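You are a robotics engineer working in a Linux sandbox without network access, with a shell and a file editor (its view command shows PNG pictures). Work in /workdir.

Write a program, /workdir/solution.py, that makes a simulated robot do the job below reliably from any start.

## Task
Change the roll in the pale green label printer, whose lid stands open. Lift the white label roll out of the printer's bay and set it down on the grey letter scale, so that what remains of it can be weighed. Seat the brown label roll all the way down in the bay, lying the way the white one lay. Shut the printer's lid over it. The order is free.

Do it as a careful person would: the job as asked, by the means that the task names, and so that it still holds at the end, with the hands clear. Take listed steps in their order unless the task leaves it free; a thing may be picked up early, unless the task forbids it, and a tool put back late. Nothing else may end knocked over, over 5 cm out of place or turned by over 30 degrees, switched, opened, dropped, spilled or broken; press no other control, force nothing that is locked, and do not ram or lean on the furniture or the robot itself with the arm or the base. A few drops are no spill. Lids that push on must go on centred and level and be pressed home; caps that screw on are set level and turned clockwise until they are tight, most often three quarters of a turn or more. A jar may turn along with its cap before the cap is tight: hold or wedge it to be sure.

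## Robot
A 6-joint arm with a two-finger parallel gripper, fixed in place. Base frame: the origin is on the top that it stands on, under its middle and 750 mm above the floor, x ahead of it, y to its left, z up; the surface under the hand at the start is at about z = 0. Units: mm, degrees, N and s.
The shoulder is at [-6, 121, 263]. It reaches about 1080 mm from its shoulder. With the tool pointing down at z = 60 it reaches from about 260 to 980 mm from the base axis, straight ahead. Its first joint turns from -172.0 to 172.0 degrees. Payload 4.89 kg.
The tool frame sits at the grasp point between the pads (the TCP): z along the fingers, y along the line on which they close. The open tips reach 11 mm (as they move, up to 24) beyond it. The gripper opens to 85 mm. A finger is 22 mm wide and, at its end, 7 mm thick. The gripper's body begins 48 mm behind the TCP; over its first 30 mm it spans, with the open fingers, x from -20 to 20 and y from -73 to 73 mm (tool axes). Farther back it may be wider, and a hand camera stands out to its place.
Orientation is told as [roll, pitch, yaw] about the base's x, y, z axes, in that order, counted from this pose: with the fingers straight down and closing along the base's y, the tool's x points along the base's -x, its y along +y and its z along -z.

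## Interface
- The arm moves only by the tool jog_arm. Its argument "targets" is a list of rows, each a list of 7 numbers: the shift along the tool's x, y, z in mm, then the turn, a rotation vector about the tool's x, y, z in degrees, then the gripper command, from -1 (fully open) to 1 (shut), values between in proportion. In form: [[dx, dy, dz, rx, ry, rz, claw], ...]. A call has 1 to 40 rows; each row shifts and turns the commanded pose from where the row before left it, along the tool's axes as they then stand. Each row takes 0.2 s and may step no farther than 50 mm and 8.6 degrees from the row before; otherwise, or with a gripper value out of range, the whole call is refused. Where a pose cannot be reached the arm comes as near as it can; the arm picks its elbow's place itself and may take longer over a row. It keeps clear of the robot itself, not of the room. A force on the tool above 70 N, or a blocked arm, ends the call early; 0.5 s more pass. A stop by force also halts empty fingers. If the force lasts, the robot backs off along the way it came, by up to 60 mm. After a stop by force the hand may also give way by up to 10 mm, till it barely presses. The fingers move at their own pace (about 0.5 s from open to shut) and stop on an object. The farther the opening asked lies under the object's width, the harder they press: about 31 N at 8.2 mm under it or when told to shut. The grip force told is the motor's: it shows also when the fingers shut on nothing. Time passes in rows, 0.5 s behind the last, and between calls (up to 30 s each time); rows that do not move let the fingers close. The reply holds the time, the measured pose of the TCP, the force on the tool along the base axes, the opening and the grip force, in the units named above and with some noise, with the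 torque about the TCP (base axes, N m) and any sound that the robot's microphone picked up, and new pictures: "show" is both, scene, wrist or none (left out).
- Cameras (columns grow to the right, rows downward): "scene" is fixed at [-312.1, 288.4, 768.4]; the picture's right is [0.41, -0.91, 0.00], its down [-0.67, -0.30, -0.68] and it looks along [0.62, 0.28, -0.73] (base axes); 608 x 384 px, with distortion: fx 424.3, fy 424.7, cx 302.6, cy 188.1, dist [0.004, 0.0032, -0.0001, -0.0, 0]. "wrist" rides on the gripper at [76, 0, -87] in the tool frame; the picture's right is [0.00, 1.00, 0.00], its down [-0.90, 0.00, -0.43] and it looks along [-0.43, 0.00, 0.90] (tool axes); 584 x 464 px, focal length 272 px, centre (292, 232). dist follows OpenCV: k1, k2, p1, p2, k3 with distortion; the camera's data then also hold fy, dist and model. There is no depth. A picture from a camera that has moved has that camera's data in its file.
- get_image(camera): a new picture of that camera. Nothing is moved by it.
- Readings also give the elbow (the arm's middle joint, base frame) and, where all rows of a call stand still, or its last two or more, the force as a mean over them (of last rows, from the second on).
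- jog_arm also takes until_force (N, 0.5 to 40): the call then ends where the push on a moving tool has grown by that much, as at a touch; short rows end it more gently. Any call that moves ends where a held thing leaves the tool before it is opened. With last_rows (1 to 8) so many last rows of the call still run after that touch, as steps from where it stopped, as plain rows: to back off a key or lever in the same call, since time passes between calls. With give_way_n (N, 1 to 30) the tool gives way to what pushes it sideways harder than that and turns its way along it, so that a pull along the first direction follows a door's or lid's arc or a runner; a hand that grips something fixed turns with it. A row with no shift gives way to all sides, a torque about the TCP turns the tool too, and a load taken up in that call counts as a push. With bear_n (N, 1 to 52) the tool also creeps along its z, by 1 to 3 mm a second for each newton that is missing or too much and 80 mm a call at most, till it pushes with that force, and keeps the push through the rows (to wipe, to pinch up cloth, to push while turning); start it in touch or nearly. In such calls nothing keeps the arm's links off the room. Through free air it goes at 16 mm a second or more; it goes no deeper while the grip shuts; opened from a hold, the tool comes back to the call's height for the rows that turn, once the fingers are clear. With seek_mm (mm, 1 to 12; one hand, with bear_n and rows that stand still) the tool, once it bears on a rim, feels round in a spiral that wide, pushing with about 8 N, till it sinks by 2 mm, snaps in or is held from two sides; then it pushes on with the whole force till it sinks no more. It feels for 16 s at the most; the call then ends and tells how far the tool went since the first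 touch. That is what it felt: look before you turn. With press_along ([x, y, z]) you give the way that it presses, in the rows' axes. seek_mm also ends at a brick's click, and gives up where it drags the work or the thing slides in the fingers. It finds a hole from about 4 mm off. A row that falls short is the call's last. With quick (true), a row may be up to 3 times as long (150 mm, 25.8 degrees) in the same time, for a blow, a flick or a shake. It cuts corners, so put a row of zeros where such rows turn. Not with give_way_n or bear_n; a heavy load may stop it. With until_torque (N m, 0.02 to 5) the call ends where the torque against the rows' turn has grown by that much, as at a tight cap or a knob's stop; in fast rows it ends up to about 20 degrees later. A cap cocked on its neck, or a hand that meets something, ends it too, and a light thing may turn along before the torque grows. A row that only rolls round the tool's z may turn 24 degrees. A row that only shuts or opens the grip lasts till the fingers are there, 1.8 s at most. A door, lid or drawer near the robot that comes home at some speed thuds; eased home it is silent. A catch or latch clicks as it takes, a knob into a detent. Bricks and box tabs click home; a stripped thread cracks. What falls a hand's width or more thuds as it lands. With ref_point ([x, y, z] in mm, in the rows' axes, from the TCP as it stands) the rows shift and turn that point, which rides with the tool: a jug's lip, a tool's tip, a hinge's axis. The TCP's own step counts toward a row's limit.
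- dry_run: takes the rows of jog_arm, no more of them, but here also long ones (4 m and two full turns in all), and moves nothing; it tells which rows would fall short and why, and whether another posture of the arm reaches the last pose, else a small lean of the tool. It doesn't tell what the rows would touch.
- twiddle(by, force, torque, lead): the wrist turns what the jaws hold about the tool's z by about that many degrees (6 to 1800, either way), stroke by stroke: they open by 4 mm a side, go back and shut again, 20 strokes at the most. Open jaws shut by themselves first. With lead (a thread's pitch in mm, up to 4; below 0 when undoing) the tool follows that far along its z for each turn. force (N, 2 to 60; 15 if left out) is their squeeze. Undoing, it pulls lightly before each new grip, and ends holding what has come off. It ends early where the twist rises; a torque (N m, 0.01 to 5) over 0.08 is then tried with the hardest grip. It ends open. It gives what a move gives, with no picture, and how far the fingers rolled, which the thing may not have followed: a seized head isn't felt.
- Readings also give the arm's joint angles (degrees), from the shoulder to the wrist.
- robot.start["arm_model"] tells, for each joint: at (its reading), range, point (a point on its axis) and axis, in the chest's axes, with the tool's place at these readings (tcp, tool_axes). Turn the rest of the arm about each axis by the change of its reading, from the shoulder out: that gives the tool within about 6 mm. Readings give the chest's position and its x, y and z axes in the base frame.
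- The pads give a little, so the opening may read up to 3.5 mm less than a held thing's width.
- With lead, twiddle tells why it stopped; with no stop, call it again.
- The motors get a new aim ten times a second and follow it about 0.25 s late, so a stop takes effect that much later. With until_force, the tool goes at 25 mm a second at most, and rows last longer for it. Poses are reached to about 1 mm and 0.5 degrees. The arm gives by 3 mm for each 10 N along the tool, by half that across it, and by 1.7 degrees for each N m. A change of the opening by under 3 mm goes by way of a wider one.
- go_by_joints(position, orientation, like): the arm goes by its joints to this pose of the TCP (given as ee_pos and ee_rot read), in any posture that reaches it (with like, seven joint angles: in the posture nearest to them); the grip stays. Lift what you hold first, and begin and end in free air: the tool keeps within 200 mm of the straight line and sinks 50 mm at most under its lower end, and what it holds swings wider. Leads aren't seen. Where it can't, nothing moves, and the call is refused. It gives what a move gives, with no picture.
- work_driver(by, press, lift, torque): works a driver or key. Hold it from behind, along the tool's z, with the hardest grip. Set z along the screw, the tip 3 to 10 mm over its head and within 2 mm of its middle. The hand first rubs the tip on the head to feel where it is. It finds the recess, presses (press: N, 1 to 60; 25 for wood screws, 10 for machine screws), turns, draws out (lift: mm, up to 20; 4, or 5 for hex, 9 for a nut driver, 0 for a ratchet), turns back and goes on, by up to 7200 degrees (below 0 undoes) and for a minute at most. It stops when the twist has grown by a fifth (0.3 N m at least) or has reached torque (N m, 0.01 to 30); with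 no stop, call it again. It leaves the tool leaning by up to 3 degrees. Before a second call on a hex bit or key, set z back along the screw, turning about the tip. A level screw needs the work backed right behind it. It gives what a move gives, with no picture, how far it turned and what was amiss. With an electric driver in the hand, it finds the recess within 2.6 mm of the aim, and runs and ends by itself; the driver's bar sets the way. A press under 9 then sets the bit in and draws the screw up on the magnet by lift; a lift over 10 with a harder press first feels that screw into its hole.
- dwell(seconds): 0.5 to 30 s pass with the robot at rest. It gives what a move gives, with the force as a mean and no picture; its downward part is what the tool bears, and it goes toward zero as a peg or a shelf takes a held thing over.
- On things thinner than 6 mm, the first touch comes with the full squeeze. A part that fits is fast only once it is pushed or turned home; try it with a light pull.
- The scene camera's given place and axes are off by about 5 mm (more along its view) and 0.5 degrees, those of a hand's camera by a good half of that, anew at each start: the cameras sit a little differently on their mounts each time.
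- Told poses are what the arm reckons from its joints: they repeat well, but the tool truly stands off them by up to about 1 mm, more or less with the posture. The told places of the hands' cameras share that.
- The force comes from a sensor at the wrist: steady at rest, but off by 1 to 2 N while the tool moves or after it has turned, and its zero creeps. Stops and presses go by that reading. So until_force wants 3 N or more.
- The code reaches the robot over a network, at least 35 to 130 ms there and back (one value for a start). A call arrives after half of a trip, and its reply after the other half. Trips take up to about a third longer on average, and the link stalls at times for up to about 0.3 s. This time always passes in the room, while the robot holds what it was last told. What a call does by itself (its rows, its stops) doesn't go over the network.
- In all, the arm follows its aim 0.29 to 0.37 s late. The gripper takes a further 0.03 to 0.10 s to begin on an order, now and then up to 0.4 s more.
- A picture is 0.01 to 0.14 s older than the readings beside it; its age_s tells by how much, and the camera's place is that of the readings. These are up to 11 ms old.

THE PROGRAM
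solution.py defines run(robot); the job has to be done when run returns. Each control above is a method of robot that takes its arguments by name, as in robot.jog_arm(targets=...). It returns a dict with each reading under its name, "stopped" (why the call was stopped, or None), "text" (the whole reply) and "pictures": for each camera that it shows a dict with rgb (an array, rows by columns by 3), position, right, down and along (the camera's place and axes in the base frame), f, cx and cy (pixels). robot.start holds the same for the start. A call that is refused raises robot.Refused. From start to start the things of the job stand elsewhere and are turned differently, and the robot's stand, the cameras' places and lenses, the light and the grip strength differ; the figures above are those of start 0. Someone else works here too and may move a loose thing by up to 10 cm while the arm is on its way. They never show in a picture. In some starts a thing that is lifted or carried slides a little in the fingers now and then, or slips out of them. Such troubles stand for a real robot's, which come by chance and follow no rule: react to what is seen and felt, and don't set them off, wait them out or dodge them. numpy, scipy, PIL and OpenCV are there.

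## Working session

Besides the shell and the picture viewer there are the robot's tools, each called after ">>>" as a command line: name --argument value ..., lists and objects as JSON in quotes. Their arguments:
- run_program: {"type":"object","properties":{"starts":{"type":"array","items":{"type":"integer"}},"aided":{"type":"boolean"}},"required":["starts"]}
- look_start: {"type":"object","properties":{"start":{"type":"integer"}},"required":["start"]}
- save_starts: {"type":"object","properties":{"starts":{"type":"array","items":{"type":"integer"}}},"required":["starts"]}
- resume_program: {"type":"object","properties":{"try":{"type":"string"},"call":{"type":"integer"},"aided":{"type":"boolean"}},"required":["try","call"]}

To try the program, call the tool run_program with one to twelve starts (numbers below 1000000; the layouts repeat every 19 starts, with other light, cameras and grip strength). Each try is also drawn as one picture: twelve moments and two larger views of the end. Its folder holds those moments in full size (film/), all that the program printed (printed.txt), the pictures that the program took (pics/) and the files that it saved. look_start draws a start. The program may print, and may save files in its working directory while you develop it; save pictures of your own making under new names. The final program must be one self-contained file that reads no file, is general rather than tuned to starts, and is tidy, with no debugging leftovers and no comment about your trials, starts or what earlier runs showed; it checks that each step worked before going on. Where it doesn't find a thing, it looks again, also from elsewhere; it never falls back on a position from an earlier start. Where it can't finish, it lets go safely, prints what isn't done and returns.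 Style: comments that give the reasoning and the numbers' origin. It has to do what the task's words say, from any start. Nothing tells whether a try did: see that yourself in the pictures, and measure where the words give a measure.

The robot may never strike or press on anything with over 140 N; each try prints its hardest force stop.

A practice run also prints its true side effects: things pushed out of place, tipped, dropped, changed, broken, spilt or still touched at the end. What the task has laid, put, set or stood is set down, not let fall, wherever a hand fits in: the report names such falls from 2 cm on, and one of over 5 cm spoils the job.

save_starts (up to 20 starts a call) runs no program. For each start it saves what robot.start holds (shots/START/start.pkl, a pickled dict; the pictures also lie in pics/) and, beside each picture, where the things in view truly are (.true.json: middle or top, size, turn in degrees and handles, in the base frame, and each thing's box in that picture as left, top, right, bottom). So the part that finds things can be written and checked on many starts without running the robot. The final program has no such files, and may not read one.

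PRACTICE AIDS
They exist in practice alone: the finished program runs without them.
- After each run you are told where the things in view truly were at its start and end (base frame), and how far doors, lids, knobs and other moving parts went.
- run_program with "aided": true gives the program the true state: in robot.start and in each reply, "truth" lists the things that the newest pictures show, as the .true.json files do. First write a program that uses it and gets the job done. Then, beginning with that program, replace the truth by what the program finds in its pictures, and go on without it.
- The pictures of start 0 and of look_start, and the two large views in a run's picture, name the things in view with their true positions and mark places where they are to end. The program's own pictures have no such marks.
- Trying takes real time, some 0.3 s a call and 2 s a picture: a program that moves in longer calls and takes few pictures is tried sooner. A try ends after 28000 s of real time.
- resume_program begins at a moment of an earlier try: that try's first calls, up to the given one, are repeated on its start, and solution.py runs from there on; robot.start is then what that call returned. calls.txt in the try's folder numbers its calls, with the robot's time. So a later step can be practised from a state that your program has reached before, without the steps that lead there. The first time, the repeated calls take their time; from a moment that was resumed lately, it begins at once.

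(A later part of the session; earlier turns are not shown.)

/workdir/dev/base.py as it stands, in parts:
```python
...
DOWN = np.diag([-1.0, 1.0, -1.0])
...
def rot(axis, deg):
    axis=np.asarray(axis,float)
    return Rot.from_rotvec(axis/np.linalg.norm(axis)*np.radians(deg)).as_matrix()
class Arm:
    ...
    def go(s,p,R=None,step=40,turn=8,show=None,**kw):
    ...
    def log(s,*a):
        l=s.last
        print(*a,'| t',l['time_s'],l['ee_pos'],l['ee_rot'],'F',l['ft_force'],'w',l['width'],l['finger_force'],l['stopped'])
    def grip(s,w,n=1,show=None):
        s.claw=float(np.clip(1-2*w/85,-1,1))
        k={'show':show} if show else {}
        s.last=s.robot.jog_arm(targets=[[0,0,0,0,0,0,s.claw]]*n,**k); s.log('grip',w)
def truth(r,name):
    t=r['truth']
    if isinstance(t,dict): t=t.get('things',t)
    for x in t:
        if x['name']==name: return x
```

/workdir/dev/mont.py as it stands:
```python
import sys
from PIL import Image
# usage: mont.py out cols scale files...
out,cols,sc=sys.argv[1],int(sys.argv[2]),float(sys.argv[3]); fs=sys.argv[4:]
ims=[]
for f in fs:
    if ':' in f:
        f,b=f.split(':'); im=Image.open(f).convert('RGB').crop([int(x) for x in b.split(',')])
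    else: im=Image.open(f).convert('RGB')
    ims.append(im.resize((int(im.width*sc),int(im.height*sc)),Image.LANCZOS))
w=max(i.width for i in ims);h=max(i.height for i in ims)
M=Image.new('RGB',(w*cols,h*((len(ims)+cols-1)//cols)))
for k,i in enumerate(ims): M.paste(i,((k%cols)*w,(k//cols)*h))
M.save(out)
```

View /tmp/v.png

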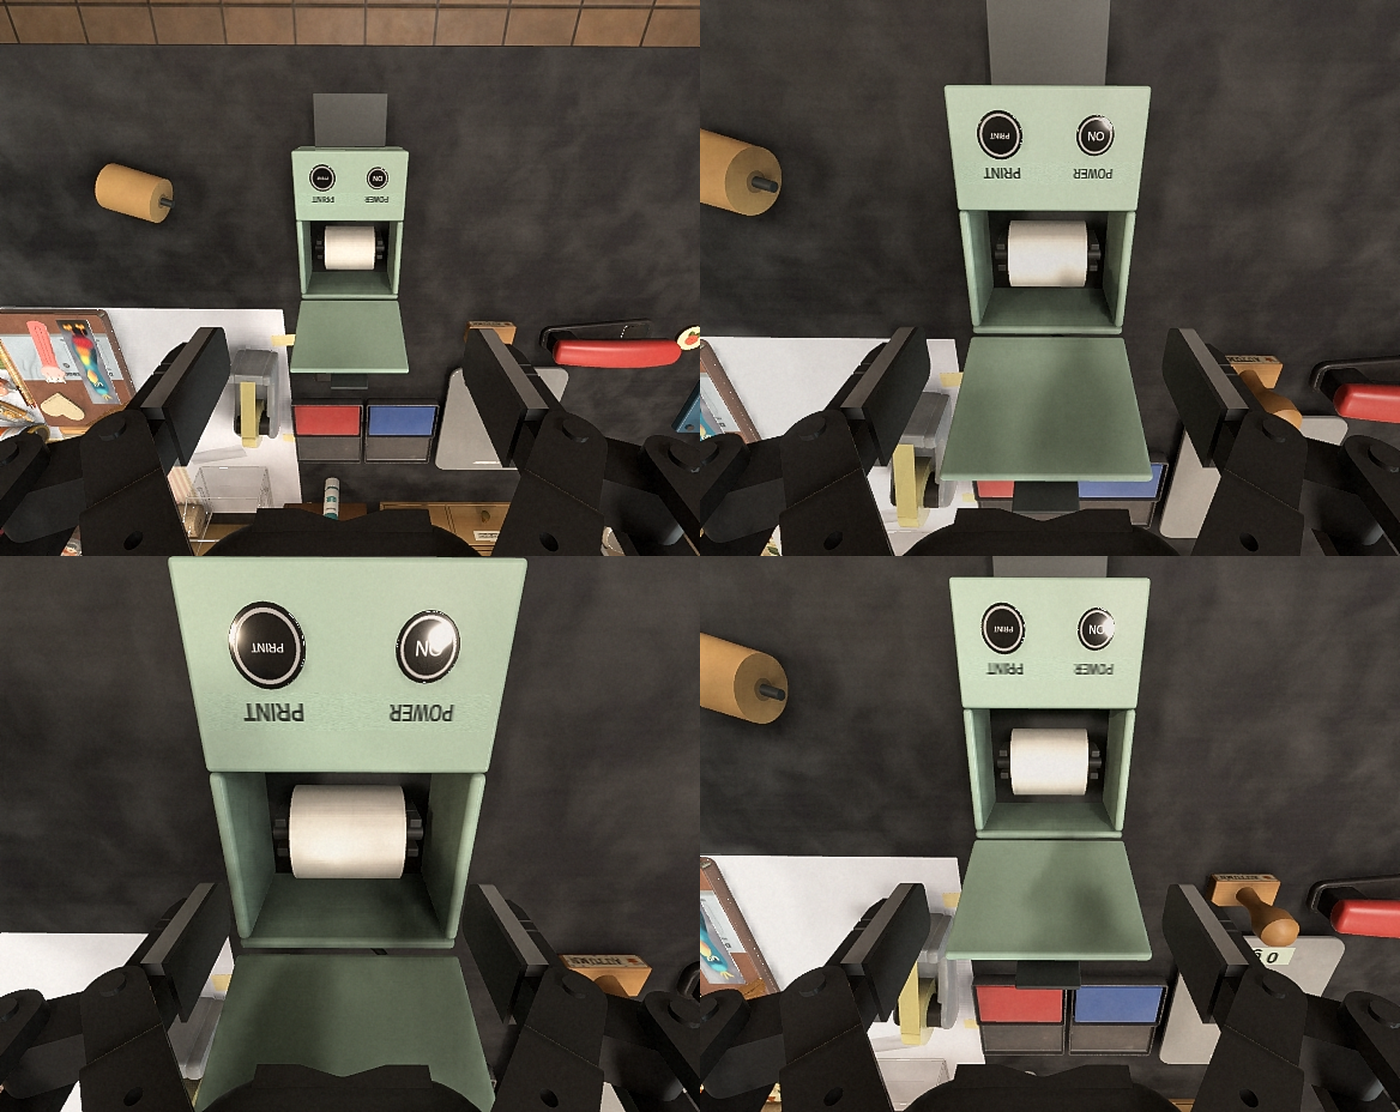

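View /tmp/v2.png

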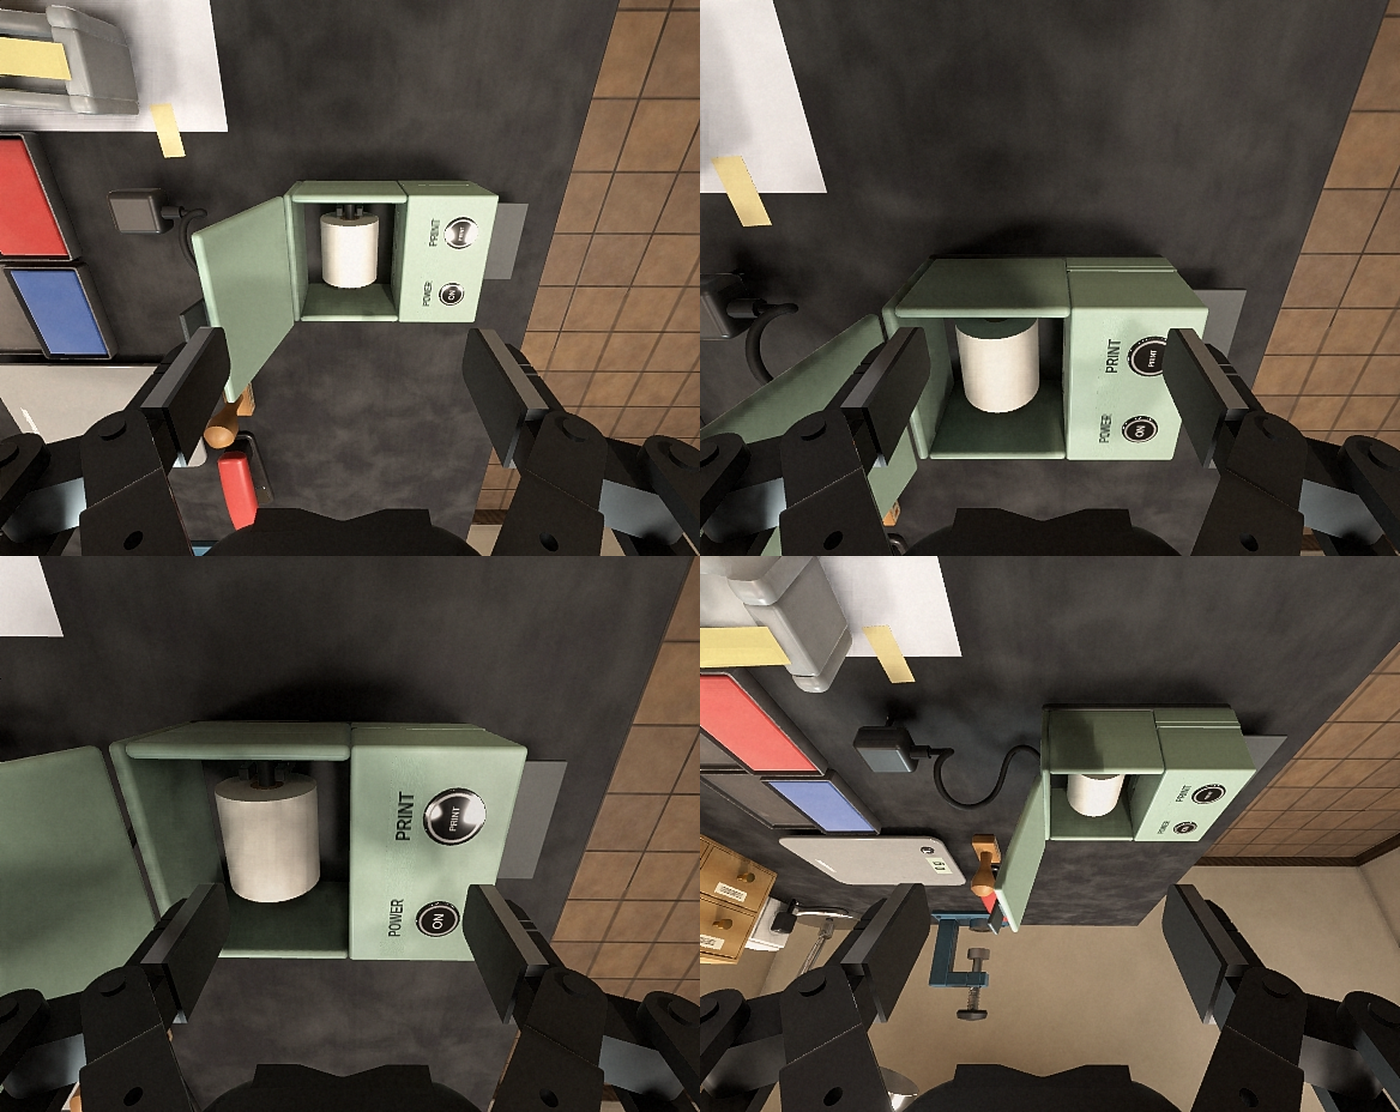

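```bash
cd /workdir; cat > dev/cam.py <<'E'
import json,numpy as np,cv2
from PIL import Image
def load(f):
    d=json.load(open(f[:-4]+'.json')); d={k:(np.array(v) if isinstance(v,list) else v) for k,v in d.items()}
    d['rgb']=np.array(Image.open(f).convert('RGB')); return d
def proj(d,P):
    q=(np.asarray(P,float)-d['position'])@np.stack([d['right'],d['down'],d['along']],1)
    return np.stack([d['cx']+d['f']*q[...,0]/q[...,2],d['cy']+d.get('fy',d['f'])*q[...,1]/q[...,2]],-1)
def ray(d,x,y): return d['right']*(x-d['cx'])/d['f']+d['down']*(y-d['cy'])/d.get('fy',d['f'])+d['along']
def onz(d,x,y,z):
    r=ray(d,x,y); return d['position']+r*(z-d['position'][2])/r[2]
def rect(d,o,ax,ay,rx,ry,s=4,gamma=1,grid=10):
    xs=np.arange(rx[0],rx[1],1/s); ys=np.arange(ry[0],ry[1],1/s)
    P=np.array(o,float)+xs[None,:,None]*np.array(ax,float)+ys[:,None,None]*np.array(ay,float)
    q=(proj(d,P)-0.5).astype(np.float32)
    im=cv2.remap(d['rgb'],q[...,0],q[...,1],cv2.INTER_CUBIC)
    im=(255*(im/255.)**gamma).astype(np.uint8); g=im.copy()
    for x in range(int(np.ceil(rx[0]/grid))*grid,rx[1],grid):
        X=int((x-rx[0])*s); cv2.line(g,(X,0),(X,9999),(0,255,255),1)
    for y in range(int(np.ceil(ry[0]/grid))*grid,ry[1],grid):
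        Y=int((y-ry[0])*s); cv2.line(g,(0,Y),(9999,Y),(0,255,255),1)
    im=cv2.addWeighted(im,.8,g,.2,0)
    for x in range(int(np.ceil(rx[0]/grid))*grid,rx[1],grid): cv2.putText(im,str(x),(int((x-rx[0])*s),10),0,.35,(255,255,0))
    for y in range(int(np.ceil(ry[0]/grid))*grid,ry[1],grid): cv2.putText(im,str(y),(0,int((y-ry[0])*s)),0,.35,(255,255,0))
    return im
E
cat > /tmp/a.py <<'E'
import sys; sys.path.insert(0,'dev')
from cam import *
d=load('runs/002_start0/pics/007_wrist.png')
a=rect(d,[69,650,70],[1,0,0],[0,-1,0],(-125,65),(-62,62),5)
b=rect(d,[69,650,38],[1,0,0],[0,-1,0],(-35,35),(-55,55),5,.4)
d=load('runs/002_start0/pics/019_wrist.png')
c=rect(d,[69,650-33,0],[1,0,0],[0,0,-1],(-35,35),(-80,0),5,.4)
d2=load('runs/002_start0/pics/015_wrist.png')
def z(d,b,s): 
    im=cv2.resize(d['rgb'][b[1]:b[3],b[0]:b[2]],None,fx=s,fy=s,interpolation=cv2.INTER_CUBIC); return (255*(im/255.)**.4).astype(np.uint8)
M=np.zeros((950,1320,3),np.uint8)
M[:620,:950]=a; M[:550,960:1310]=b
e=z(d,(165,160,285,215),5.5); M[630:630+e.shape[0],:e.shape[1]]=e
e=z(d2,(255,160,325,195),9); M[630:630+e.shape[0],680:680+e.shape[1]]=e
Image.fromarray(M).save('/tmp/v.png')
E
python3 /tmp/a.py
```

```text
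(no output)
```

View /tmp/v.png

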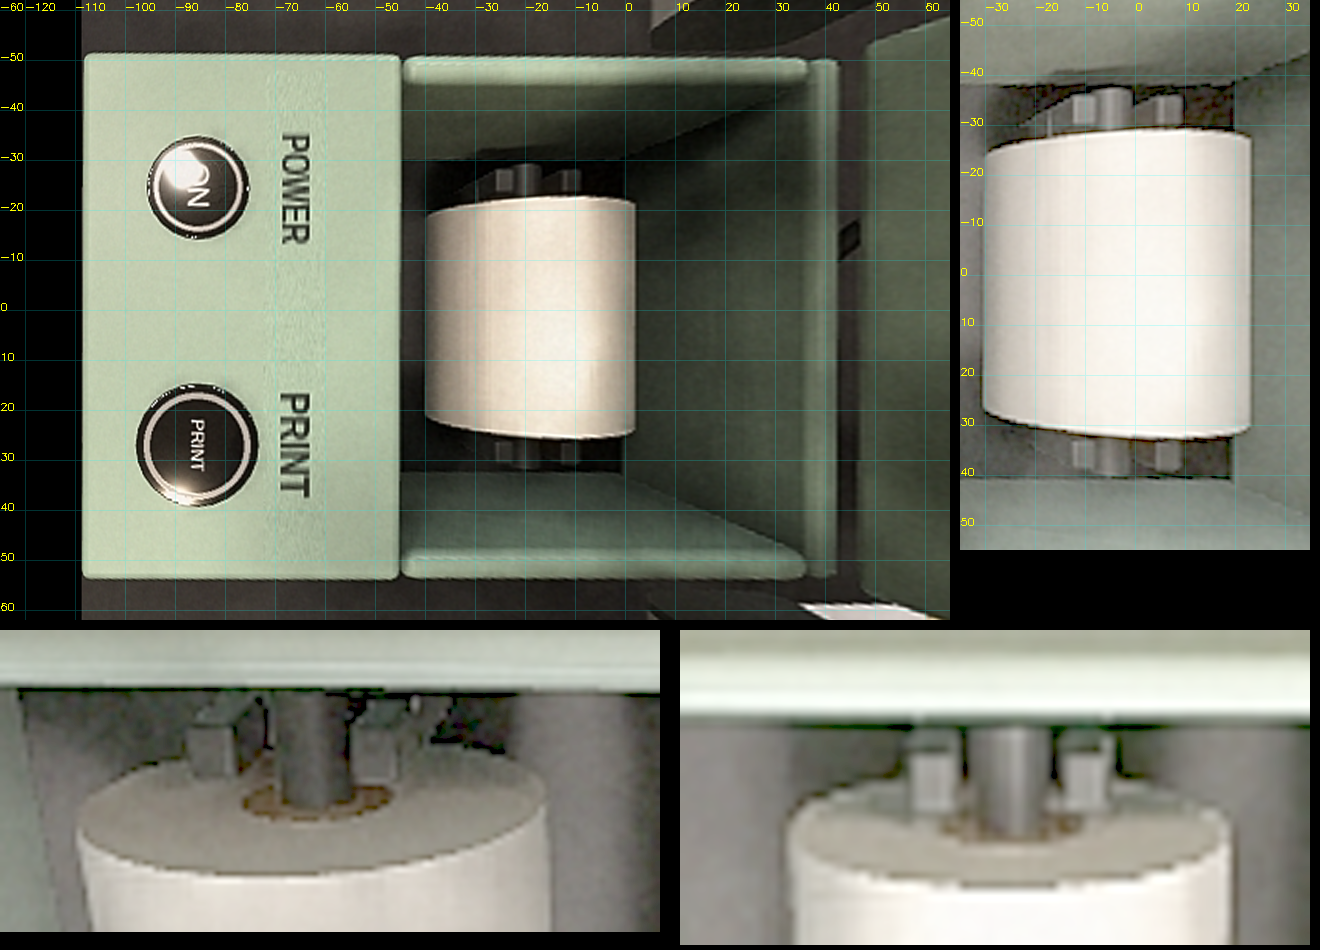

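```bash
cd /workdir; cat > dev/geo.py <<'E'
import sys,glob; sys.path.insert(0,'/workdir/dev')
from cam import *
from scipy.spatial.transform import Rotation as Rot
from scipy.optimize import least_squares
from scipy.ndimage import map_coordinates
import itertools
def fixed(d,m):
    d=dict(d); A=np.stack([d['right'],d['down'],d['along']],1)
    d['position']=d['position']+A@m[:3]; A=A@Rot.from_rotvec(m[3:6],degrees=True).as_matrix()
    d['right'],d['down'],d['along']=A.T
    if len(m)>6: d['f']=d['f']+m[6]
    return d
OCT=np.array([v for v in itertools.product([0,1,2],repeat=3) if max(v)==2],float); OCT/=np.linalg.norm(OCT,axis=1)[:,None]
def rbox(lo,hi,r):
    lo=np.array(lo,float);hi=np.array(hi,float);c=(lo+hi)/2;h=(hi-lo)/2-r
    return np.concatenate([c+np.array(s)*(h+r*OCT) for s in itertools.product([-1,1],repeat=3)])
def cyl(r,w):
    a=np.linspace(0,2*np.pi,48,endpoint=False)
    return np.concatenate([np.stack([r*np.cos(a),a*0+s*w/2,r*np.sin(a)],1) for s in(-1,1)])
HAND=np.zeros((464,584),np.uint8)
cv2.fillPoly(HAND,[np.array([[0,340],[70,330],[150,262],[198,262],[198,320],[170,410],[414,410],[376,320],[376,262],[430,262],[500,330],[584,340],[584,464],[0,464]])],1)
def samples(d,P,others,w):
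    q=proj(d,P); h=cv2.convexHull(q.astype(np.float32),returnPoints=False)[:,0]; h2=np.roll(h,-1)
    L=np.linalg.norm(q[h2]-q[h],axis=1); c=np.r_[0,np.cumsum(L)]; s=np.arange(0,c[-1],3); k=np.searchsorted(c,s,'right')-1
    t=((s-c[k])/L[k])[:,None]; i,j=h[k],h2[k]; p=q[i]*(1-t)+q[j]*t; e=(q[j]-q[i])/L[k][:,None]; n=np.stack([e[:,1],-e[:,0]],1)
    ok=(p[:,0]>8)&(p[:,0]<576)&(p[:,1]>8)&(p[:,1]<456)
    ok&=HAND[np.clip(p[:,1],0,463).astype(int),np.clip(p[:,0],0,583).astype(int)]==0
    for O in others:
        H=cv2.convexHull(proj(d,O).astype(np.float32)); ok&=np.array([cv2.pointPolygonTest(H,tuple(map(float,x)),True)<-5 for x in p])
    o=np.arange(-w,w+.01,.25); g=d['lum']
    S=lambda off: map_coordinates(g,[p[:,1,None]+n[:,1,None]*(o+off)-.5,p[:,0,None]+n[:,0,None]*(o+off)-.5],order=3,mode='nearest')
    D=S(-.75)-S(.75); b=D.argmax(1); st=D.max(1); ok&=(st>25)&(b>0)&(b<len(o)-1)
    return i[ok],j[ok],t[ok],n[ok],(p+n*o[b][:,None])[ok]
if __name__=='__main__':
    fs=sorted(glob.glob('/workdir/runs/002_start0/pics/*wrist.png'))[1:]
    ds=[load(f) for f in fs]
    for d in ds: d['lum']=d['rgb'].astype(float)@[.3,.59,.11]
    names='tx ty tz rx ry rz df bias uf ub hw H r ud ll lt lw lo rr rw ru rz0 dv bx by ba'.split()
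    x=np.array([0,3,0,0,0,0,0,0,-103.5,46.5,52,70,2,-41,90,5,52,0,23.5,54,0,34,0,12,422,-108+90]); x0=x.copy()
    def parts(x):
        p=dict(zip(names,x)); o=np.array([68.5,650+p['dv'],0])
        body=rbox([p['uf'],-p['hw'],0],[p['ub'],p['hw'],p['H']],p['r'])+o
        deck=rbox([p['uf'],-p['hw'],0],[p['ud'],p['hw'],p['H']],p['r'])+o
        lid=Rot.from_euler('y',105,degrees=True).apply(rbox([-p['ll'],-p['lw'],p['lo']-p['lt']/2],[0,p['lw'],p['lo']+p['lt']/2],min(p['r'],2)))+o+[46.5,0,73]
        roll=cyl(p['rr'],p['rw'])+o+[p['ru'],0,p['rz0']]
        br=Rot.from_euler('z',p['ba'],degrees=True).apply(cyl(p['rr'],p['rw']))+[p['bx'],p['by'],p['rr']]
        return [body,deck,lid,roll,br]
    for w in(12,8,5,3,2,2):
        S=[]
        for d in ds:
            P=parts(x); e=fixed(d,x[:7]); row=[]
            for k in range(5):
                s=samples(e,P[k],{0:[P[2]],2:[P[0]]}.get(k,[]),w)
                if k==3 and abs(d['right'][1])<.9: s=tuple(a[:0] for a in s)
                row.append(s)
            S.append(row)
        def res(x):
            P=parts(x); r=[(x-x0)*.05,[x[names.index('ru')]*3]]
            for d,row in zip(ds,S):
                e=fixed(d,x[:7])
                for Q,(i,j,t,n,f) in zip(P,row):
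                    q=proj(e,Q); r.append(((q[i]*(1-t)+q[j]*t-f)*n).sum(1)+x[7])
            return np.concatenate(r)
        o=least_squares(res,x,loss='cauchy',f_scale=w/6); x=o.x
        print(w,len(o.fun),np.median(abs(o.fun)))
    print(dict(zip(names,np.round(x,2).tolist())))
    np.save('/tmp/m.npy',x[:7])
E
python3 dev/geo.py; cat shots/*/pics/000_scene.json | tr '}' '\n' | grep -o '"dist.*' | sort | uniq | cut -c1-90
```

```text
12 4506 0.3524923679691091
8 4906 0.3165013515495401
5 4453 0.23156974754857595
3 4223 0.17704274428687994
2 4235 0.15609534863964397
2 4239 0.1703929012219696
{'tx': 1.62, 'ty': 1.75, 'tz': 4.64, 'rx': -0.06, 'ry': -0.06, 'rz': -0.29, 'df': 0.09, 'bias': -0.14, 'uf': -103.99, 'ub': 44.76, 'hw': 51.63, 'H': 69.1, 'r': 0.56, 'ud': -41.36, 'll': 86.05, 'lt': 4.78, 'lw': 51.66, 'lo': -0.75, 'rr': 24.05, 'rw': 52.48, 'ru': -0.62, 'rz0': 33.34, 'dv': -0.01, 'bx': 11.33, 'by': 422.38, 'ba': -17.51}
"dist": [0.004, 0.0032, -0.0001, -0.0, 0], "model": "radial", "age_s": 0.015
"dist": [0.004, 0.0032, -0.0001, -0.0, 0], "model": "radial", "age_s": 0.022
"dist": [0.004, 0.0032, -0.0001, -0.0, 0], "model": "radial", "age_s": 0.024
"dist": [0.004, 0.0032, -0.0001, -0.0, 0], "model": "radial", "age_s": 0.025
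"dist": [0.004, 0.0032, -0.0001, -0.0, 0], "model": "radial", "age_s": 0.03
"dist": [0.004, 0.0032, -0.0001, -0.0, 0], "model": "radial", "age_s": 0.032
"dist": [0.004, 0.0032, -0.0001, -0.0, 0], "model": "radial", "age_s": 0.037
"dist": [0.004, 0.0032, -0.0001, -0.0, 0], "model": "radial", "age_s": 0.045
"dist": [0.004, 0.0032, -0.0001, -0.0, 0], "model": "radial", "age_s": 0.055
"dist": [0.004, 0.0032, -0.0001, -0.0, 0], "model": "radial", "age_s": 0.061
"dist": [0.004, 0.0032, -0.0001, -0.0, 0], "model": "radial", "age_s": 0.062
"dist": [0.004, 0.0032, -0.0001, -0.0, 0], "model": "radial", "age_s": 0.067
"dist": [0.004, 0.0032, -0.0001, -0.0, 0], "model": "radial", "age_s": 0.068
"dist": [0.004, 0.0032, -0.0001, -0.0, 0], "model": "radial", "age_s": 0.072
"dist": [0.004, 0.0032, -0.0001, -0.0, 0], "model": "radial", "age_s": 0.079
"dist": [0.004, 0.0032, -0.0001, -0.0, 0], "model": "radial", "age_s": 0.088
"dist": [0.004, 0.0032, -0.0001, -0.0, 0], "model": "radial", "age_s": 0.095
"dist": [0.004, 0.0032, -0.0001, -0.0, 0], "model": "radial", "age_s": 0.099
"dist": [0.004, 0.0032, -0.0001, -0.0, 0], "model": "radial", "age_s": 0.121
"dist": [0.004, 0.0032, -0.0001, -0.0, 0], "model": "radial", "age_s": 0.124
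```

```bash
cd /workdir; cat > dev/e2.py <<'E'
def run(robot):
    a=Arm(robot)
    lid=truth(robot.start,'label printer lid'); w=truth(robot.start,'white label roll'); k=truth(robot.start,'kraft label roll'); sc=truth(robot.start,'letter scale pan')
    v=np.array(lid['axis']); v/=np.linalg.norm(v); u=np.cross(v,Z)
    c=np.array(lid['pivot'])-46.5*u; c[2]=0
    F=np.stack([u,v,Z],1)
    R=F@DOWN
    P=lambda *x: c+F@np.array(x,float)
    def tr(name):
        a.grip((1-a.claw)*42.5,2,show='both'); print('   ',truth(a.last,name))
    a.go(P(0,180,300),R)
    for wd in (85,66,52,0):
        a.grip(wd,3); a.go(P(0,180,32),R); a.go(P(0,180,0),R,step=1,until_force=4); a.grip(wd,3); a.go(P(0,180,40),R)
    print(a.last['text'])
    # side views of the lid
    a.grip(85)
    a.go(P(70,130,230),rot(Z,-90)@R); tr('label printer lid')
    a.go(P(70,85,165),rot(u,-30)@rot(Z,-90)@R); tr('label printer lid')
    a.go(P(70,130,230),rot(Z,-90)@R)
    a.go(P(0,0,230),R); a.grip(66); a.go(P(0,0,80),R); tr('white label roll')
    a.go(P(0,0,45),R,step=1,until_force=4); print(a.last['text']); tr('white label roll')
    z=a.p[2]+5
    a.go(P(0,0,z),R); tr('white label roll'); a.grip(40,2); tr('white label roll')
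    a.go(P(0,0,150),R,step=10); tr('white label roll')
    a.go(P(0,150,190),R); a.go(np.array(sc['top'])+[0,0,170],R); tr('white label roll')
    a.go(np.array(sc['top'])+[0,0,z-34+24+8],R); a.go(a.p-[0,0,20],R,step=1,until_force=4); tr('white label roll')
    a.grip(66,3); tr('white label roll'); a.go(a.p+[0,0,200],R); tr('white label roll')
    Rk=rot(Z,k['yaw']+90)@DOWN
    a.go(np.array(k['centre'])+[0,0,230],Rk); a.go(np.array(k['centre'])+[0,0,z-34],Rk); a.grip(40,2); tr('kraft label roll')
    a.go(a.p+[0,0,120]); a.go(P(0,0,170),R); a.go(P(0,0,150),R); tr('kraft label roll')
    a.go(P(0,0,z+20),R); a.go(P(0,0,z-8),R,step=1,until_force=4); print(a.last['text']); tr('kraft label roll')
    a.grip(66,3); tr('kraft label roll'); a.go(P(0,0,230),R); tr('kraft label roll')
    a.grip(0,2); a.go(P(110,0,230),R); a.go(P(110,0,175),R)
    for uu in range(100,20,-10):
        a.go(P(uu,0,175),R,step=5); a.grip(0,3,show='scene'); print(truth(a.last,'label printer lid')['now'], [l for l in a.last['text'].split('\n') if 'ound' in l or 'heard' in l])
    print(a.last['text'])
E
cat dev/base.py dev/e2.py > solution.py
```

```text
(no output)
```

>>> run_program --starts '[0]' --aided true

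```text
start 0: the program ran to its end; ended at 132 s after 83 calls; force stops 0; side effects: none; picture: runs/003_start0/film.png
truly, at the start (base frame, mm): white label roll middle [69.0, 650.0, 34.0], turned -90.0 degrees; letter scale pan top [383.0, 880.0, 18.0], turned -90.0 degrees; kraft label roll middle [12.0, 422.0, 24.0], turned -108.0 degrees; roll bay top [69.0, 650.0, 8.0], turned -90.0 degrees; label printer lid middle [127.0, 650.0, 117.0], turned to 105.0 degrees (shut 0.0, open 105.0); acrylic organiser middle [555.0, 446.0, 75.0], turned -90.0 degrees; highlighter cap middle [409.0, 293.0, 6.0], turned -90.0 degrees; empty wrapper middle [462.0, 422.0, 1.0], its own corners [[436.0, 467.0, 0.0], [459.0, 370.0, 1.0], [488.0, 377.0, 1.0], [465.0, 474.0, 1.0]], 100% lying open; highlighter cap middle [393.0, 294.0, 6.0], turned -90.0 degrees; metal feather bookmark middle [346.0, 276.0, 16.0], turned -90.0 degrees; lined lace paper middle [521.0, 296.0, 1.0], its own corners [[440.0, 340.0, 1.0], [431.0, 273.0, 1.0], [603.0, 251.0, 1.0], [611.0, 319.0, 1.0]], 100% lying open; star stencil middle [659.0, 236.0, 91.0], turned -90.0 degrees; pencil case flap middle [607.0, 277.0, 38.0], turned to -0.0 degrees (shut 0.0, open 110.0); striped lace paper middle [522.0, 290.0, 0.0], its own corners [[427.0, 355.0, 0.0], [436.0, 212.0, 0.0], [618.0, 224.0, 0.0], [609.0, 367.0, 0.0]], 100% lying open; stylus pen middle [425.0, 244.0, 6.0], turned -90.0 degrees; highlighter middle [409.0, 239.0, 6.0], turned -90.0 degrees
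truly, at the end (base frame, mm): white label roll middle [69.0, 650.0, 34.0], turned -90.0 degrees; kraft label roll middle [12.0, 422.0, 24.0], turned -108.0 degrees; roll bay top [69.0, 650.0, 8.0], turned -90.0 degrees; label printer lid middle [97.0, 650.0, 114.0], turned to 65.3 degrees (shut 0.0, open 105.0); print key middle [-12.0, 625.0, 70.0], slid to -0.0 (shut 0.0, open 2.0); printer power key middle [-12.0, 675.0, 70.0], slid to -0.0 (shut 0.0, open 2.0); label printer cord middle [173.0, 648.0, 34.0]; label printer middle [16.0, 650.0, 35.0], turned -90.0 degrees; label printer plug middle [240.0, 620.0, 22.0], turned -90.0 degrees; rubber stamp middle [200.0, 840.0, 39.0], turned -90.0 degrees; tape dispenser middle [310.0, 515.0, 36.0], turned -4.0 degrees; letter scale tare button middle [279.0, 825.0, 19.0], slid to -0.0 (shut 0.0, open 2.0); ink pad middle [400.0, 616.0, 8.0], turned -90.0 degrees; ink pad middle [400.0, 732.0, 8.0], turned -90.0 degrees; stapler middle [205.0, 990.0, 16.0], turned -84.0 degrees; stapler arm middle [205.0, 989.0, 41.0], turned to -0.0 degrees (shut 0.0, open 9.0)
truly, parts that move: label printer lid turns from 0 (shut) to 105 (open) degrees: 105 at the start, 65.3 to 105 on the way, 65.3 at the end; pencil case flap turns from 0 (shut) to 110 (open) degrees: -0 at the start, -0 to -0 on the way, -0 at the end; printer power key slides from 0 (shut) to 2 (open) mm: -0 at the start, -0 to -0 on the way, -0 at the end; print key slides from 0 (shut) to 2 (open) mm: -0 at the start, -0 to -0 on the way, -0 at the end; stapler arm turns from 0 (shut) to 9 (open) degrees: -0 at the start, -0 to -0 on the way, -0 at the end; letter scale tare button slides from 0 (shut) to 2 (open) mm: -0 at the start, -0 to -0 on the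 way, -0 at the end; top pedestal drawer slides from 0 (shut) to 455 (open) mm: 0 at the start, 0 to 0 on the way, 0 at the end; dial turns from 0 (shut) to 355 (open) degrees: 0 at the start, 0 to 0 on the way, 0 at the end
, 'centre': [12.0, 422.0, 24.0], 'size': [76.0, 47.0, 47.0], 'yaw': -108.0, 'tilt': 0, 'foot_top_z': [0.0, 47.0]}
grip 0 | t 110.6 [68.2, 649.6, 230.1] [0.0, 0.0, 0.0] F [0.2, 0.1, -0.8] w 0.0 23.2 None
go [ 0.5 -0.6 -0.3] 0.2 | t 111.9 [179.0, 649.4, 229.7] [0.0, 0.2, 0.0] F [-0.7, -0.2, -0.3] w 0.0 23.4 None
go [ 0.   0.6 -0.3] 0.54 | t 112.9 [178.5, 650.6, 174.7] [0.2, -0.5, 0.0] F [-0.6, -0.1, -0.5] w 0.0 22.8 None
go [ 0.3 -0.5 -0.1] 0.0 | t 114.2 [168.8, 649.5, 174.9] [0.0, 0.0, 0.0] F [0.1, -0.1, -0.7] w 0.0 23.4 None
grip 0 | t 115.5 [169.0, 649.5, 174.9] [0.0, 0.0, 0.0] F [-0.3, 0.3, -0.2] w 0.0 23.4 None
105.0 []
go [-0.6  0.6  0.7] 0.0 | t 116.8 [157.9, 650.6, 175.7] [0.0, 0.0, 0.0] F [-0.1, -0.3, -0.3] w 0.0 20.9 None
grip 0 | t 118.0 [157.9, 650.6, 175.8] [0.0, 0.0, 0.0] F [-0.3, -0.4, -0.8] w 0.0 23.4 None
104.1 []
go [ 0.2 -0.2 -0.1] 0.0 | t 119.0 [148.7, 649.8, 174.9] [0.0, 0.0, 0.0] F [0.6, -0.1, -0.6] w 0.0 21.0 None
grip 0 | t 120.3 [148.9, 649.8, 174.8] [0.0, 0.0, 0.0] F [0.0, -0.4, -0.4] w 0.0 23.3 None
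98.5 []
go [-0.1 -0.1 -0.2] 0.0 | t 121.5 [138.4, 649.9, 174.8] [0.0, 0.0, 0.0] F [0.1, -0.6, -0.2] w 0.0 23.7 None
grip 0 | t 122.8 [138.0, 649.7, 174.8] [0.0, 0.0, 0.0] F [0.1, -0.2, -0.4] w 0.0 23.2 None
92.2 []
go [-0.3  0.6 -0.1] 0.0 | t 123.8 [128.2, 650.6, 174.9] [0.0, 0.0, 0.0] F [0.3, 0.3, 0.4] w 0.0 22.9 None
grip 0 | t 125.1 [128.4, 650.7, 174.9] [0.0, 0.0, 0.0] F [0.4, 0.1, 0.3] w 0.0 23.4 None
85.9 []
go [ 0.4 -0.3 -0.1] 0.0 | t 126.1 [118.9, 649.7, 174.9] [0.0, 0.0, 0.0] F [-0.2, -0.5, -0.8] w 0.0 23.4 None
grip 0 | t 127.4 [118.8, 649.7, 174.8] [0.0, 0.0, 0.0] F [-0.3, -0.2, -0.7] w 0.0 23.4 None
79.1 []
go [-0.7 -0.1  0.3] 0.0 | t 128.6 [107.8, 649.9, 175.3] [0.0, 0.0, 0.0] F [-0.5, -0.2, -0.5] w 0.0 23.7 None
grip 0 | t 130.1 [108.0, 649.8, 175.2] [0.0, 0.0, 0.0] F [-0.1, 0.0, -0.1] w 0.0 23.2 None
71.5 []
go [0.4 0.4 0.2] 0.0 | t 131.1 [98.9, 650.4, 175.2] [0.0, 0.0, 0.0] F [-0.1, -0.2, 0.0] w 0.0 20.8 None
grip 0 | t 132.4 [98.8, 650.4, 175.1] [0.0, 0.0, 0.0] F [0.2, 0.0, 0.0] w 0.0 22.8 None
65.3 []
time_s: 132.4
ee_pos: [98.8, 650.4, 175.1]
ee_rot: [0.0, 0.0, 0.0]
ft_force: [0.2, 0.0, 0.0]
mean force: [0.21, -0.1, -0.01]
moment: [-0.01, 0.04, 0.0]
width: 0.0
finger_force: 22.8
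joint angles: [74.7, 29.6, 0.0, 93.7, 123.3, 90.0, 74.7]
elbow: [108.9, 204.0, 632.1]
joints allow a turn about the tool's z of: [100.0, -250.0]
chest position: [0.0, 0.0, 263.1]
chest axes: [[1.0, 0.0, 0.0], [0.0, 1.0, 0.0], [0.0, 0.0, 1.0]]
```

```bash
cd /workdir; grep -v -e '^chest' -e '^elbow' -e '^joint' -e '^ee_' -e '^time' runs/003_start0/printed.txt | sed -e "s/'size': \[76.0, 47.0, 47.0\], //; s/'name': //; s/^go .*| t/go/; s/\[[-0-9.]*, [-0-9.]*, [-0-9.]*\] F/F/" | grep -v "label printer lid" | head -75 | cut -c1-170
```

```text
go 4.5 [69.5, 830.1, 299.8] F [-0.5, -0.6, 0.5] w 85.1 0.0 None
grip 85 | t 6.6 [68.5, 829.6, 299.5] F [-0.4, -0.3, 0.0] w 85.1 0.0 None
go 8.7 [68.8, 831.0, 32.5] F [0.0, -0.5, 0.1] w 85.1 0.1 None
go 14.2 [68.9, 831.2, 10.2] F [0.3, 0.3, 1.2] w 85.1 0.0 stopped in row 25: the force on the tool changed by as much as was asked; the commanded pose now lies on the row'
grip 85 | t 15.4 [68.9, 831.2, 10.2] F [-0.1, 0.3, 1.5] w 85.1 0.4 None
go 16.3 [68.2, 829.5, 39.3] F [0.4, -0.2, 0.8] w 85.1 0.0 None
grip 66 | t 17.7 [68.2, 829.5, 39.4] F [-0.4, 0.6, 0.4] w 66.0 0.0 None
go 18.6 [69.1, 830.3, 33.1] F [-0.6, -0.1, 0.8] w 66.0 0.1 None
go 23.0 [69.4, 830.6, 16.5] F [0.4, 0.2, 0.1] w 66.0 0.2 stopped in row 20: the force on the tool changed by as much as was asked; the commanded pose now lies on the row'
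grip 66 | t 24.3 [69.5, 830.6, 16.5] F [0.2, 0.4, 0.1] w 66.0 0.0 None
go 25.1 [68.0, 829.4, 39.4] F [0.6, 0.7, 0.2] w 66.0 0.0 None
grip 52 | t 26.6 [68.0, 829.5, 39.6] F [0.8, 0.7, 0.0] w 52.0 0.0 None
go 27.4 [68.3, 829.8, 32.4] F [-0.2, 0.5, -0.1] w 52.0 0.1 None
go 31.2 [68.2, 830.0, 19.9] F [0.5, 0.2, 0.8] w 52.0 0.2 stopped in row 16: the force on the tool changed by as much as was asked; the commanded pose now lies on the row'
grip 52 | t 32.5 [68.2, 830.0, 19.9] F [0.2, 0.1, 0.3] w 52.0 0.2 None
go 33.3 [68.4, 829.6, 39.5] F [-0.1, -0.5, -0.6] w 52.0 0.1 None
grip 0 | t 35.0 [68.4, 829.7, 39.5] F [-0.7, -0.8, -0.8] w 0.0 25.3 None
go 35.8 [68.3, 829.7, 31.9] F [0.5, 0.2, 0.0] w 0.0 24.8 None
go 38.6 [68.9, 830.2, 23.4] F [-0.1, -0.8, 0.2] w 0.0 25.0 stopped in row 11: the force on the tool changed by as much as was asked; the commanded pose now lies on the ro
grip 0 | t 39.8 [68.9, 830.2, 23.4] F [-0.2, -0.6, -0.1] w 0.0 25.1 None
go 40.7 [68.9, 830.3, 39.9] F [-0.7, -0.8, -0.4] w 0.0 24.5 None
ft_force: [-0.7, -0.8, -0.4]
moment: [0.13, -0.1, 0.0]
width: 0.0
finger_force: 24.5
grip 85 | t 42.1 [68.5, 830.1, 39.9] F [-0.9, -0.4, -0.6] w 85.1 0.0 None
go 45.2 [137.9, 779.7, 230.0] F [1.5, 2.3, -3.5] w 85.1 0.0 None
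grip 85.0 | t 46.4 [137.9, 779.9, 229.9] F [1.6, 2.5, -3.9] w 85.1 0.0 None
go 47.8 [138.2, 735.5, 164.2] F [1.7, 2.8, -3.7] w 85.1 0.1 None
grip 85.0 | t 48.9 [138.5, 735.1, 164.9] F [1.3, 3.4, -3.9] w 85.1 0.1 None
go 50.3 [138.8, 779.8, 229.9] F [1.8, 2.8, -4.1] w 85.1 0.0 None
go 53.4 [68.6, 650.3, 229.7] F [-0.8, -0.1, 0.1] w 85.1 0.1 None
grip 66 | t 54.4 [68.4, 650.3, 229.6] F [-0.4, -0.3, 0.6] w 66.5 0.0 None
go 56.1 [67.6, 650.5, 80.0] F [-0.9, 0.2, -0.4] w 66.5 0.0 None
grip 66.0 | t 57.1 [67.7, 650.5, 79.9] F [-0.1, 0.1, 0.2] w 66.5 0.1 None
    {'white label roll', 'centre': [69.0, 650.0, 34.0], 'yaw': -90.0, 'tilt': 0, 'foot_top_z': [10.0, 58.0]}
go 58.8 [67.8, 650.5, 77.3] F [-0.2, -0.8, -0.6] w 66.0 0.0 stopped in row 6: the force on the tool changed by as much as was asked; the commanded pose now lies on the ro
ft_force: [-0.2, -0.8, -0.6]
moment: [0.09, -0.02, 0.01]
width: 66.0
finger_force: 0.0
stopped in row 6: the force on the tool changed by as much as was asked; the commanded pose now lies on the row's line, as far along as the tool got
grip 66.0 | t 59.9 [67.8, 650.5, 77.3] F [-0.3, -1.1, -0.9] w 66.0 0.1 None
    {'white label roll', 'centre': [69.0, 650.0, 34.0], 'yaw': -90.0, 'tilt': 0, 'foot_top_z': [10.0, 58.0]}
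go 60.7 [68.0, 649.3, 82.4] F [-0.3, -0.1, -1.2] w 66.5 0.1 None
grip 66.0 | t 61.8 [68.0, 649.3, 82.2] F [-0.2, 0.2, -0.8] w 66.5 0.0 None
    {'white label roll', 'centre': [69.0, 650.0, 34.0], 'yaw': -90.0, 'tilt': 0, 'foot_top_z': [10.0, 58.0]}
grip 40 | t 63.0 [68.0, 649.3, 82.2] F [0.0, 0.1, -0.7] w 40.5 0.0 None
grip 40.0 | t 64.1 [68.0, 649.3, 82.2] F [-0.3, 0.2, -0.6] w 40.5 0.1 None
    {'white label roll', 'centre': [69.0, 650.0, 34.0], 'yaw': -90.0, 'tilt': 0, 'foot_top_z': [10.0, 58.0]}
go 66.2 [69.0, 650.6, 150.6] F [-0.2, -0.9, -1.1] w 40.5 0.2 None
grip 40.0 | t 67.2 [69.0, 650.6, 150.4] F [-0.7, -0.4, -0.8] w 40.5 0.0 None
    {'white label roll', 'centre': [69.0, 650.0, 34.0], 'yaw': -90.0, 'tilt': 0, 'foot_top_z': [10.0, 58.0]}
go 68.7 [68.2, 799.6, 189.8] F [-0.3, -1.2, -0.9] w 40.5 0.1 None
go 71.1 [338.0, 866.6, 188.3] F [-0.5, -0.4, -0.7] w 40.5 0.1 None
grip 40.0 | t 72.1 [337.5, 866.7, 188.7] F [-0.3, -0.4, -0.6] w 40.5 0.1 None
    {'white label roll', 'centre': [69.0, 650.0, 34.0], 'yaw': -90.0, 'tilt': 0, 'foot_top_z': [10.0, 58.0]}
go 73.2 [352.5, 869.8, 158.8] F [0.1, -0.4, -0.5] w 40.5 0.1 None
go 77.8 [352.4, 869.8, 138.6] F [0.0, -0.4, -0.2] w 40.5 0.0 None
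grip 40.0 | t 78.9 [352.4, 869.8, 138.5] F [0.0, -0.3, -0.3] w 40.5 0.1 None
    {'white label roll', 'centre': [69.0, 650.0, 34.0], 'yaw': -90.0, 'tilt': 0, 'foot_top_z': [10.0, 58.0]}
grip 66 | t 80.3 [352.4, 869.8, 138.5] F [-0.1, -0.3, -0.1] w 66.5 0.1 None
grip 66.0 | t 81.4 [352.4, 869.8, 138.5] F [-0.1, 0.0, 0.1] w 66.0 0.1 None
    {'white label roll', 'centre': [69.0, 650.0, 34.0], 'yaw': -90.0, 'tilt': 0, 'foot_top_z': [10.0, 58.0]}
go 82.2 [351.6, 867.9, 167.8] F [0.0, 0.1, 0.0] w 66.0 0.1 None
grip 66.0 | t 83.3 [351.6, 868.1, 167.8] F [0.2, 0.2, -0.3] w 66.5 0.1 None
    {'white label roll', 'centre': [69.0, 650.0, 34.0], 'yaw': -90.0, 'tilt': 0, 'foot_top_z': [10.0, 58.0]}
go 87.1 [12.1, 421.5, 255.0] F [0.4, 0.5, -0.7] w 66.5 0.0 None
go 88.8 [11.2, 422.7, 71.9] F [0.3, 0.5, -0.2] w 66.0 0.1 None
grip 40 | t 90.0 [11.2, 422.7, 72.0] F [-0.2, 0.6, -0.3] w 40.5 0.1 None
grip 40.0 | t 91.1 [11.2, 422.7, 72.0] F [-0.1, 0.6, -0.1] w 40.5 0.0 None
    {'kraft label roll', 'centre': [12.0, 422.0, 24.0], 'yaw': -108.0, 'tilt': 0, 'foot_top_z': [0.0, 47.0]}
go 92.3 [11.4, 422.3, 192.6] F [0.7, -0.2, -1.1] w 40.0 0.0 None
go 94.2 [68.3, 650.6, 168.4] F [-0.8, -0.2, -0.2] w 40.0 0.1 None
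go 95.0 [68.1, 649.2, 150.8] F [0.0, 0.1, 0.2] w 40.0 0.1 None
```

```bash
cd /workdir; ls runs/003_start0/pics/*wrist.png | head -8; sed -n 28,36p runs/003_start0/calls.txt | cut -c1-250; f=($(ls runs/003_start0/pics/*wrist.png)); python3 dev/mont.py /tmp/v.png 2 1.1 ${f[1]} ${f[2]} ${f[3]} ${f[4]}
```

```text
runs/003_start0/pics/000_wrist.png
runs/003_start0/pics/030_wrist.png
runs/003_start0/pics/032_wrist.png
runs/003_start0/pics/038_wrist.png
runs/003_start0/pics/040_wrist.png
runs/003_start0/pics/042_wrist.png
runs/003_start0/pics/044_wrist.png
runs/003_start0/pics/046_wrist.png
28 53.4 s jog_arm
29 54.4 s jog_arm
30 56.1 s jog_arm
31 57.1 s jog_arm
32 58.8 s jog_arm
33 59.9 s jog_arm
34 60.7 s jog_arm
35 61.8 s jog_arm
36 63.0 s jog_arm
```

View /tmp/v.png

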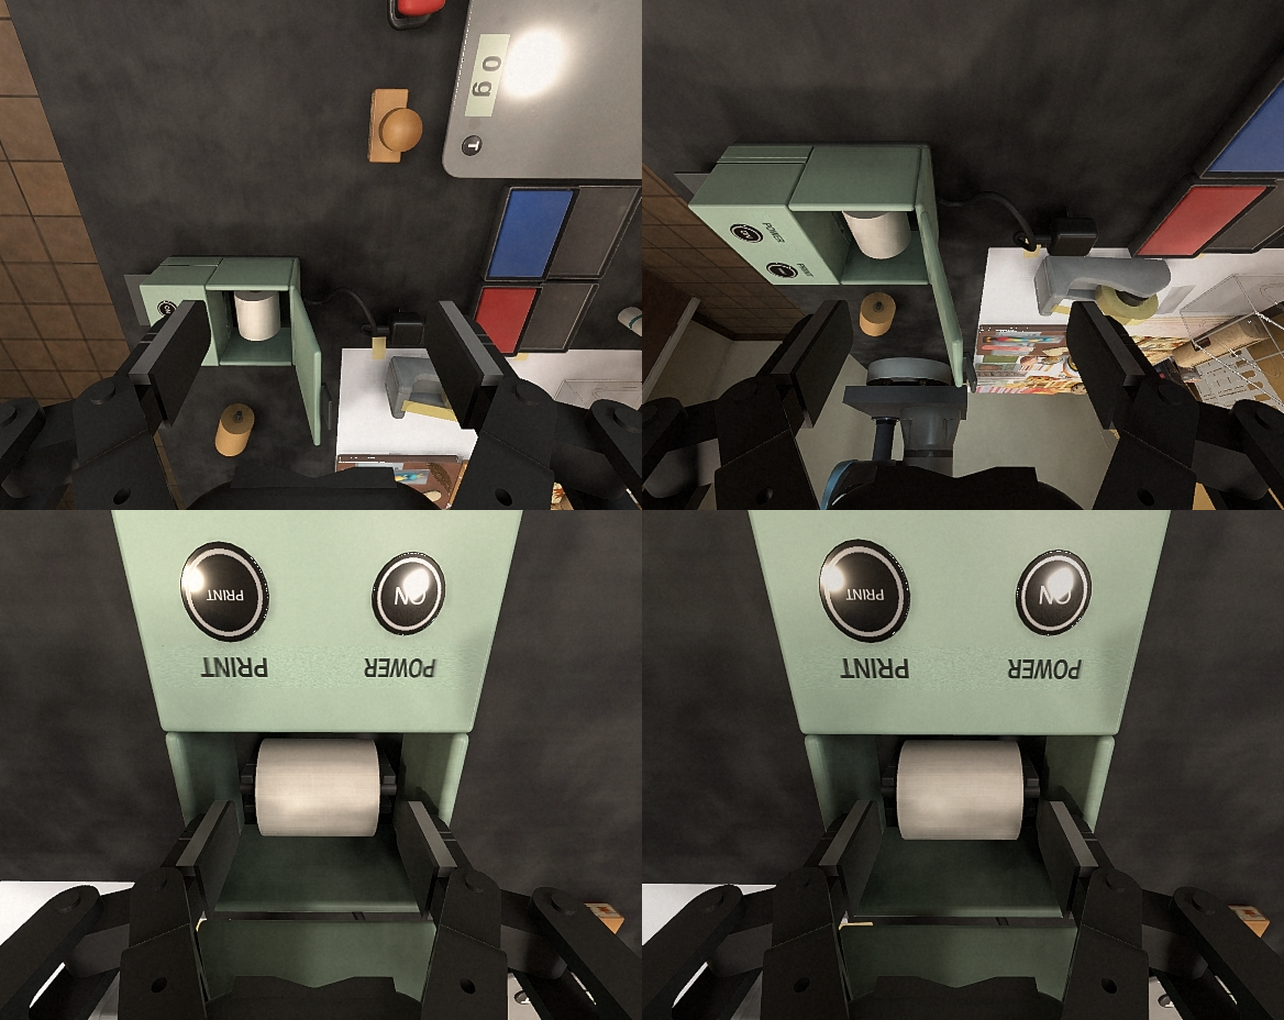

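```bash
cd /workdir; sed -i "s/l\['ee_pos'\],l\['ee_rot'\],'F',l\['ft_force'\],'w',l\['width'\],l\['finger_force'\],l\['stopped'\])/l['ee_pos'],'F',l['ft_force'],l['moment'],'w',l['width'],l['finger_force'],(l['stopped'] or '')[:40])/" dev/base.py
cat > dev/e3.py <<'E'
import sys,io
def run(robot):
    a=Arm(robot)
    v=np.array([0,1.,0]); u=np.cross(v,Z)
    c=np.array([68.5,650,0])
    F=np.stack([u,v,Z],1)
    R=F@DOWN
    P=lambda *x: c+F@np.array(x,float)
    def tr(name):
        a.last=robot.jog_arm(targets=[[0,0,0,0,0,0,a.claw]]*2,show='both'); a.log('still'); t=truth(a.last,name); print('   ',t and (t['centre'],t['yaw'],t['tilt']))
    a.grip(61,2)
    for z in (74,70,66,63): a.go(P(0,0,z),R,step=2)
    a.go(P(0,0,45),R,step=1,until_force=5); tr('white label roll')
    z=a.p[2]+4
    a.go(P(0,0,z),R); a.grip(40,2); tr('white label roll')
    a.go(P(0,0,150),R,step=10); tr('white label roll')
    a.go(P(0,0,z+25),R); a.go(P(0,0,z-8),R,step=1,until_force=4);  tr('white label roll')
    for du in (2,4,7,-2,-4,-7):
        a.go(a.p+[0,0,22],R,step=5); a.go(P(du,0,z+22),R); a.go(P(du,0,z-8),R,step=1,until_force=4);  tr('white label roll')
    for dv in (3,6):
        a.go(a.p+[0,0,40],R,step=5); a.go(P(0,dv,z+40),R); a.go(P(0,dv,z-8),R,step=1.5,until_force=4);  tr('white label roll')
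E
cat dev/base.py dev/e3.py > solution.py
```

```text
(no output)
```

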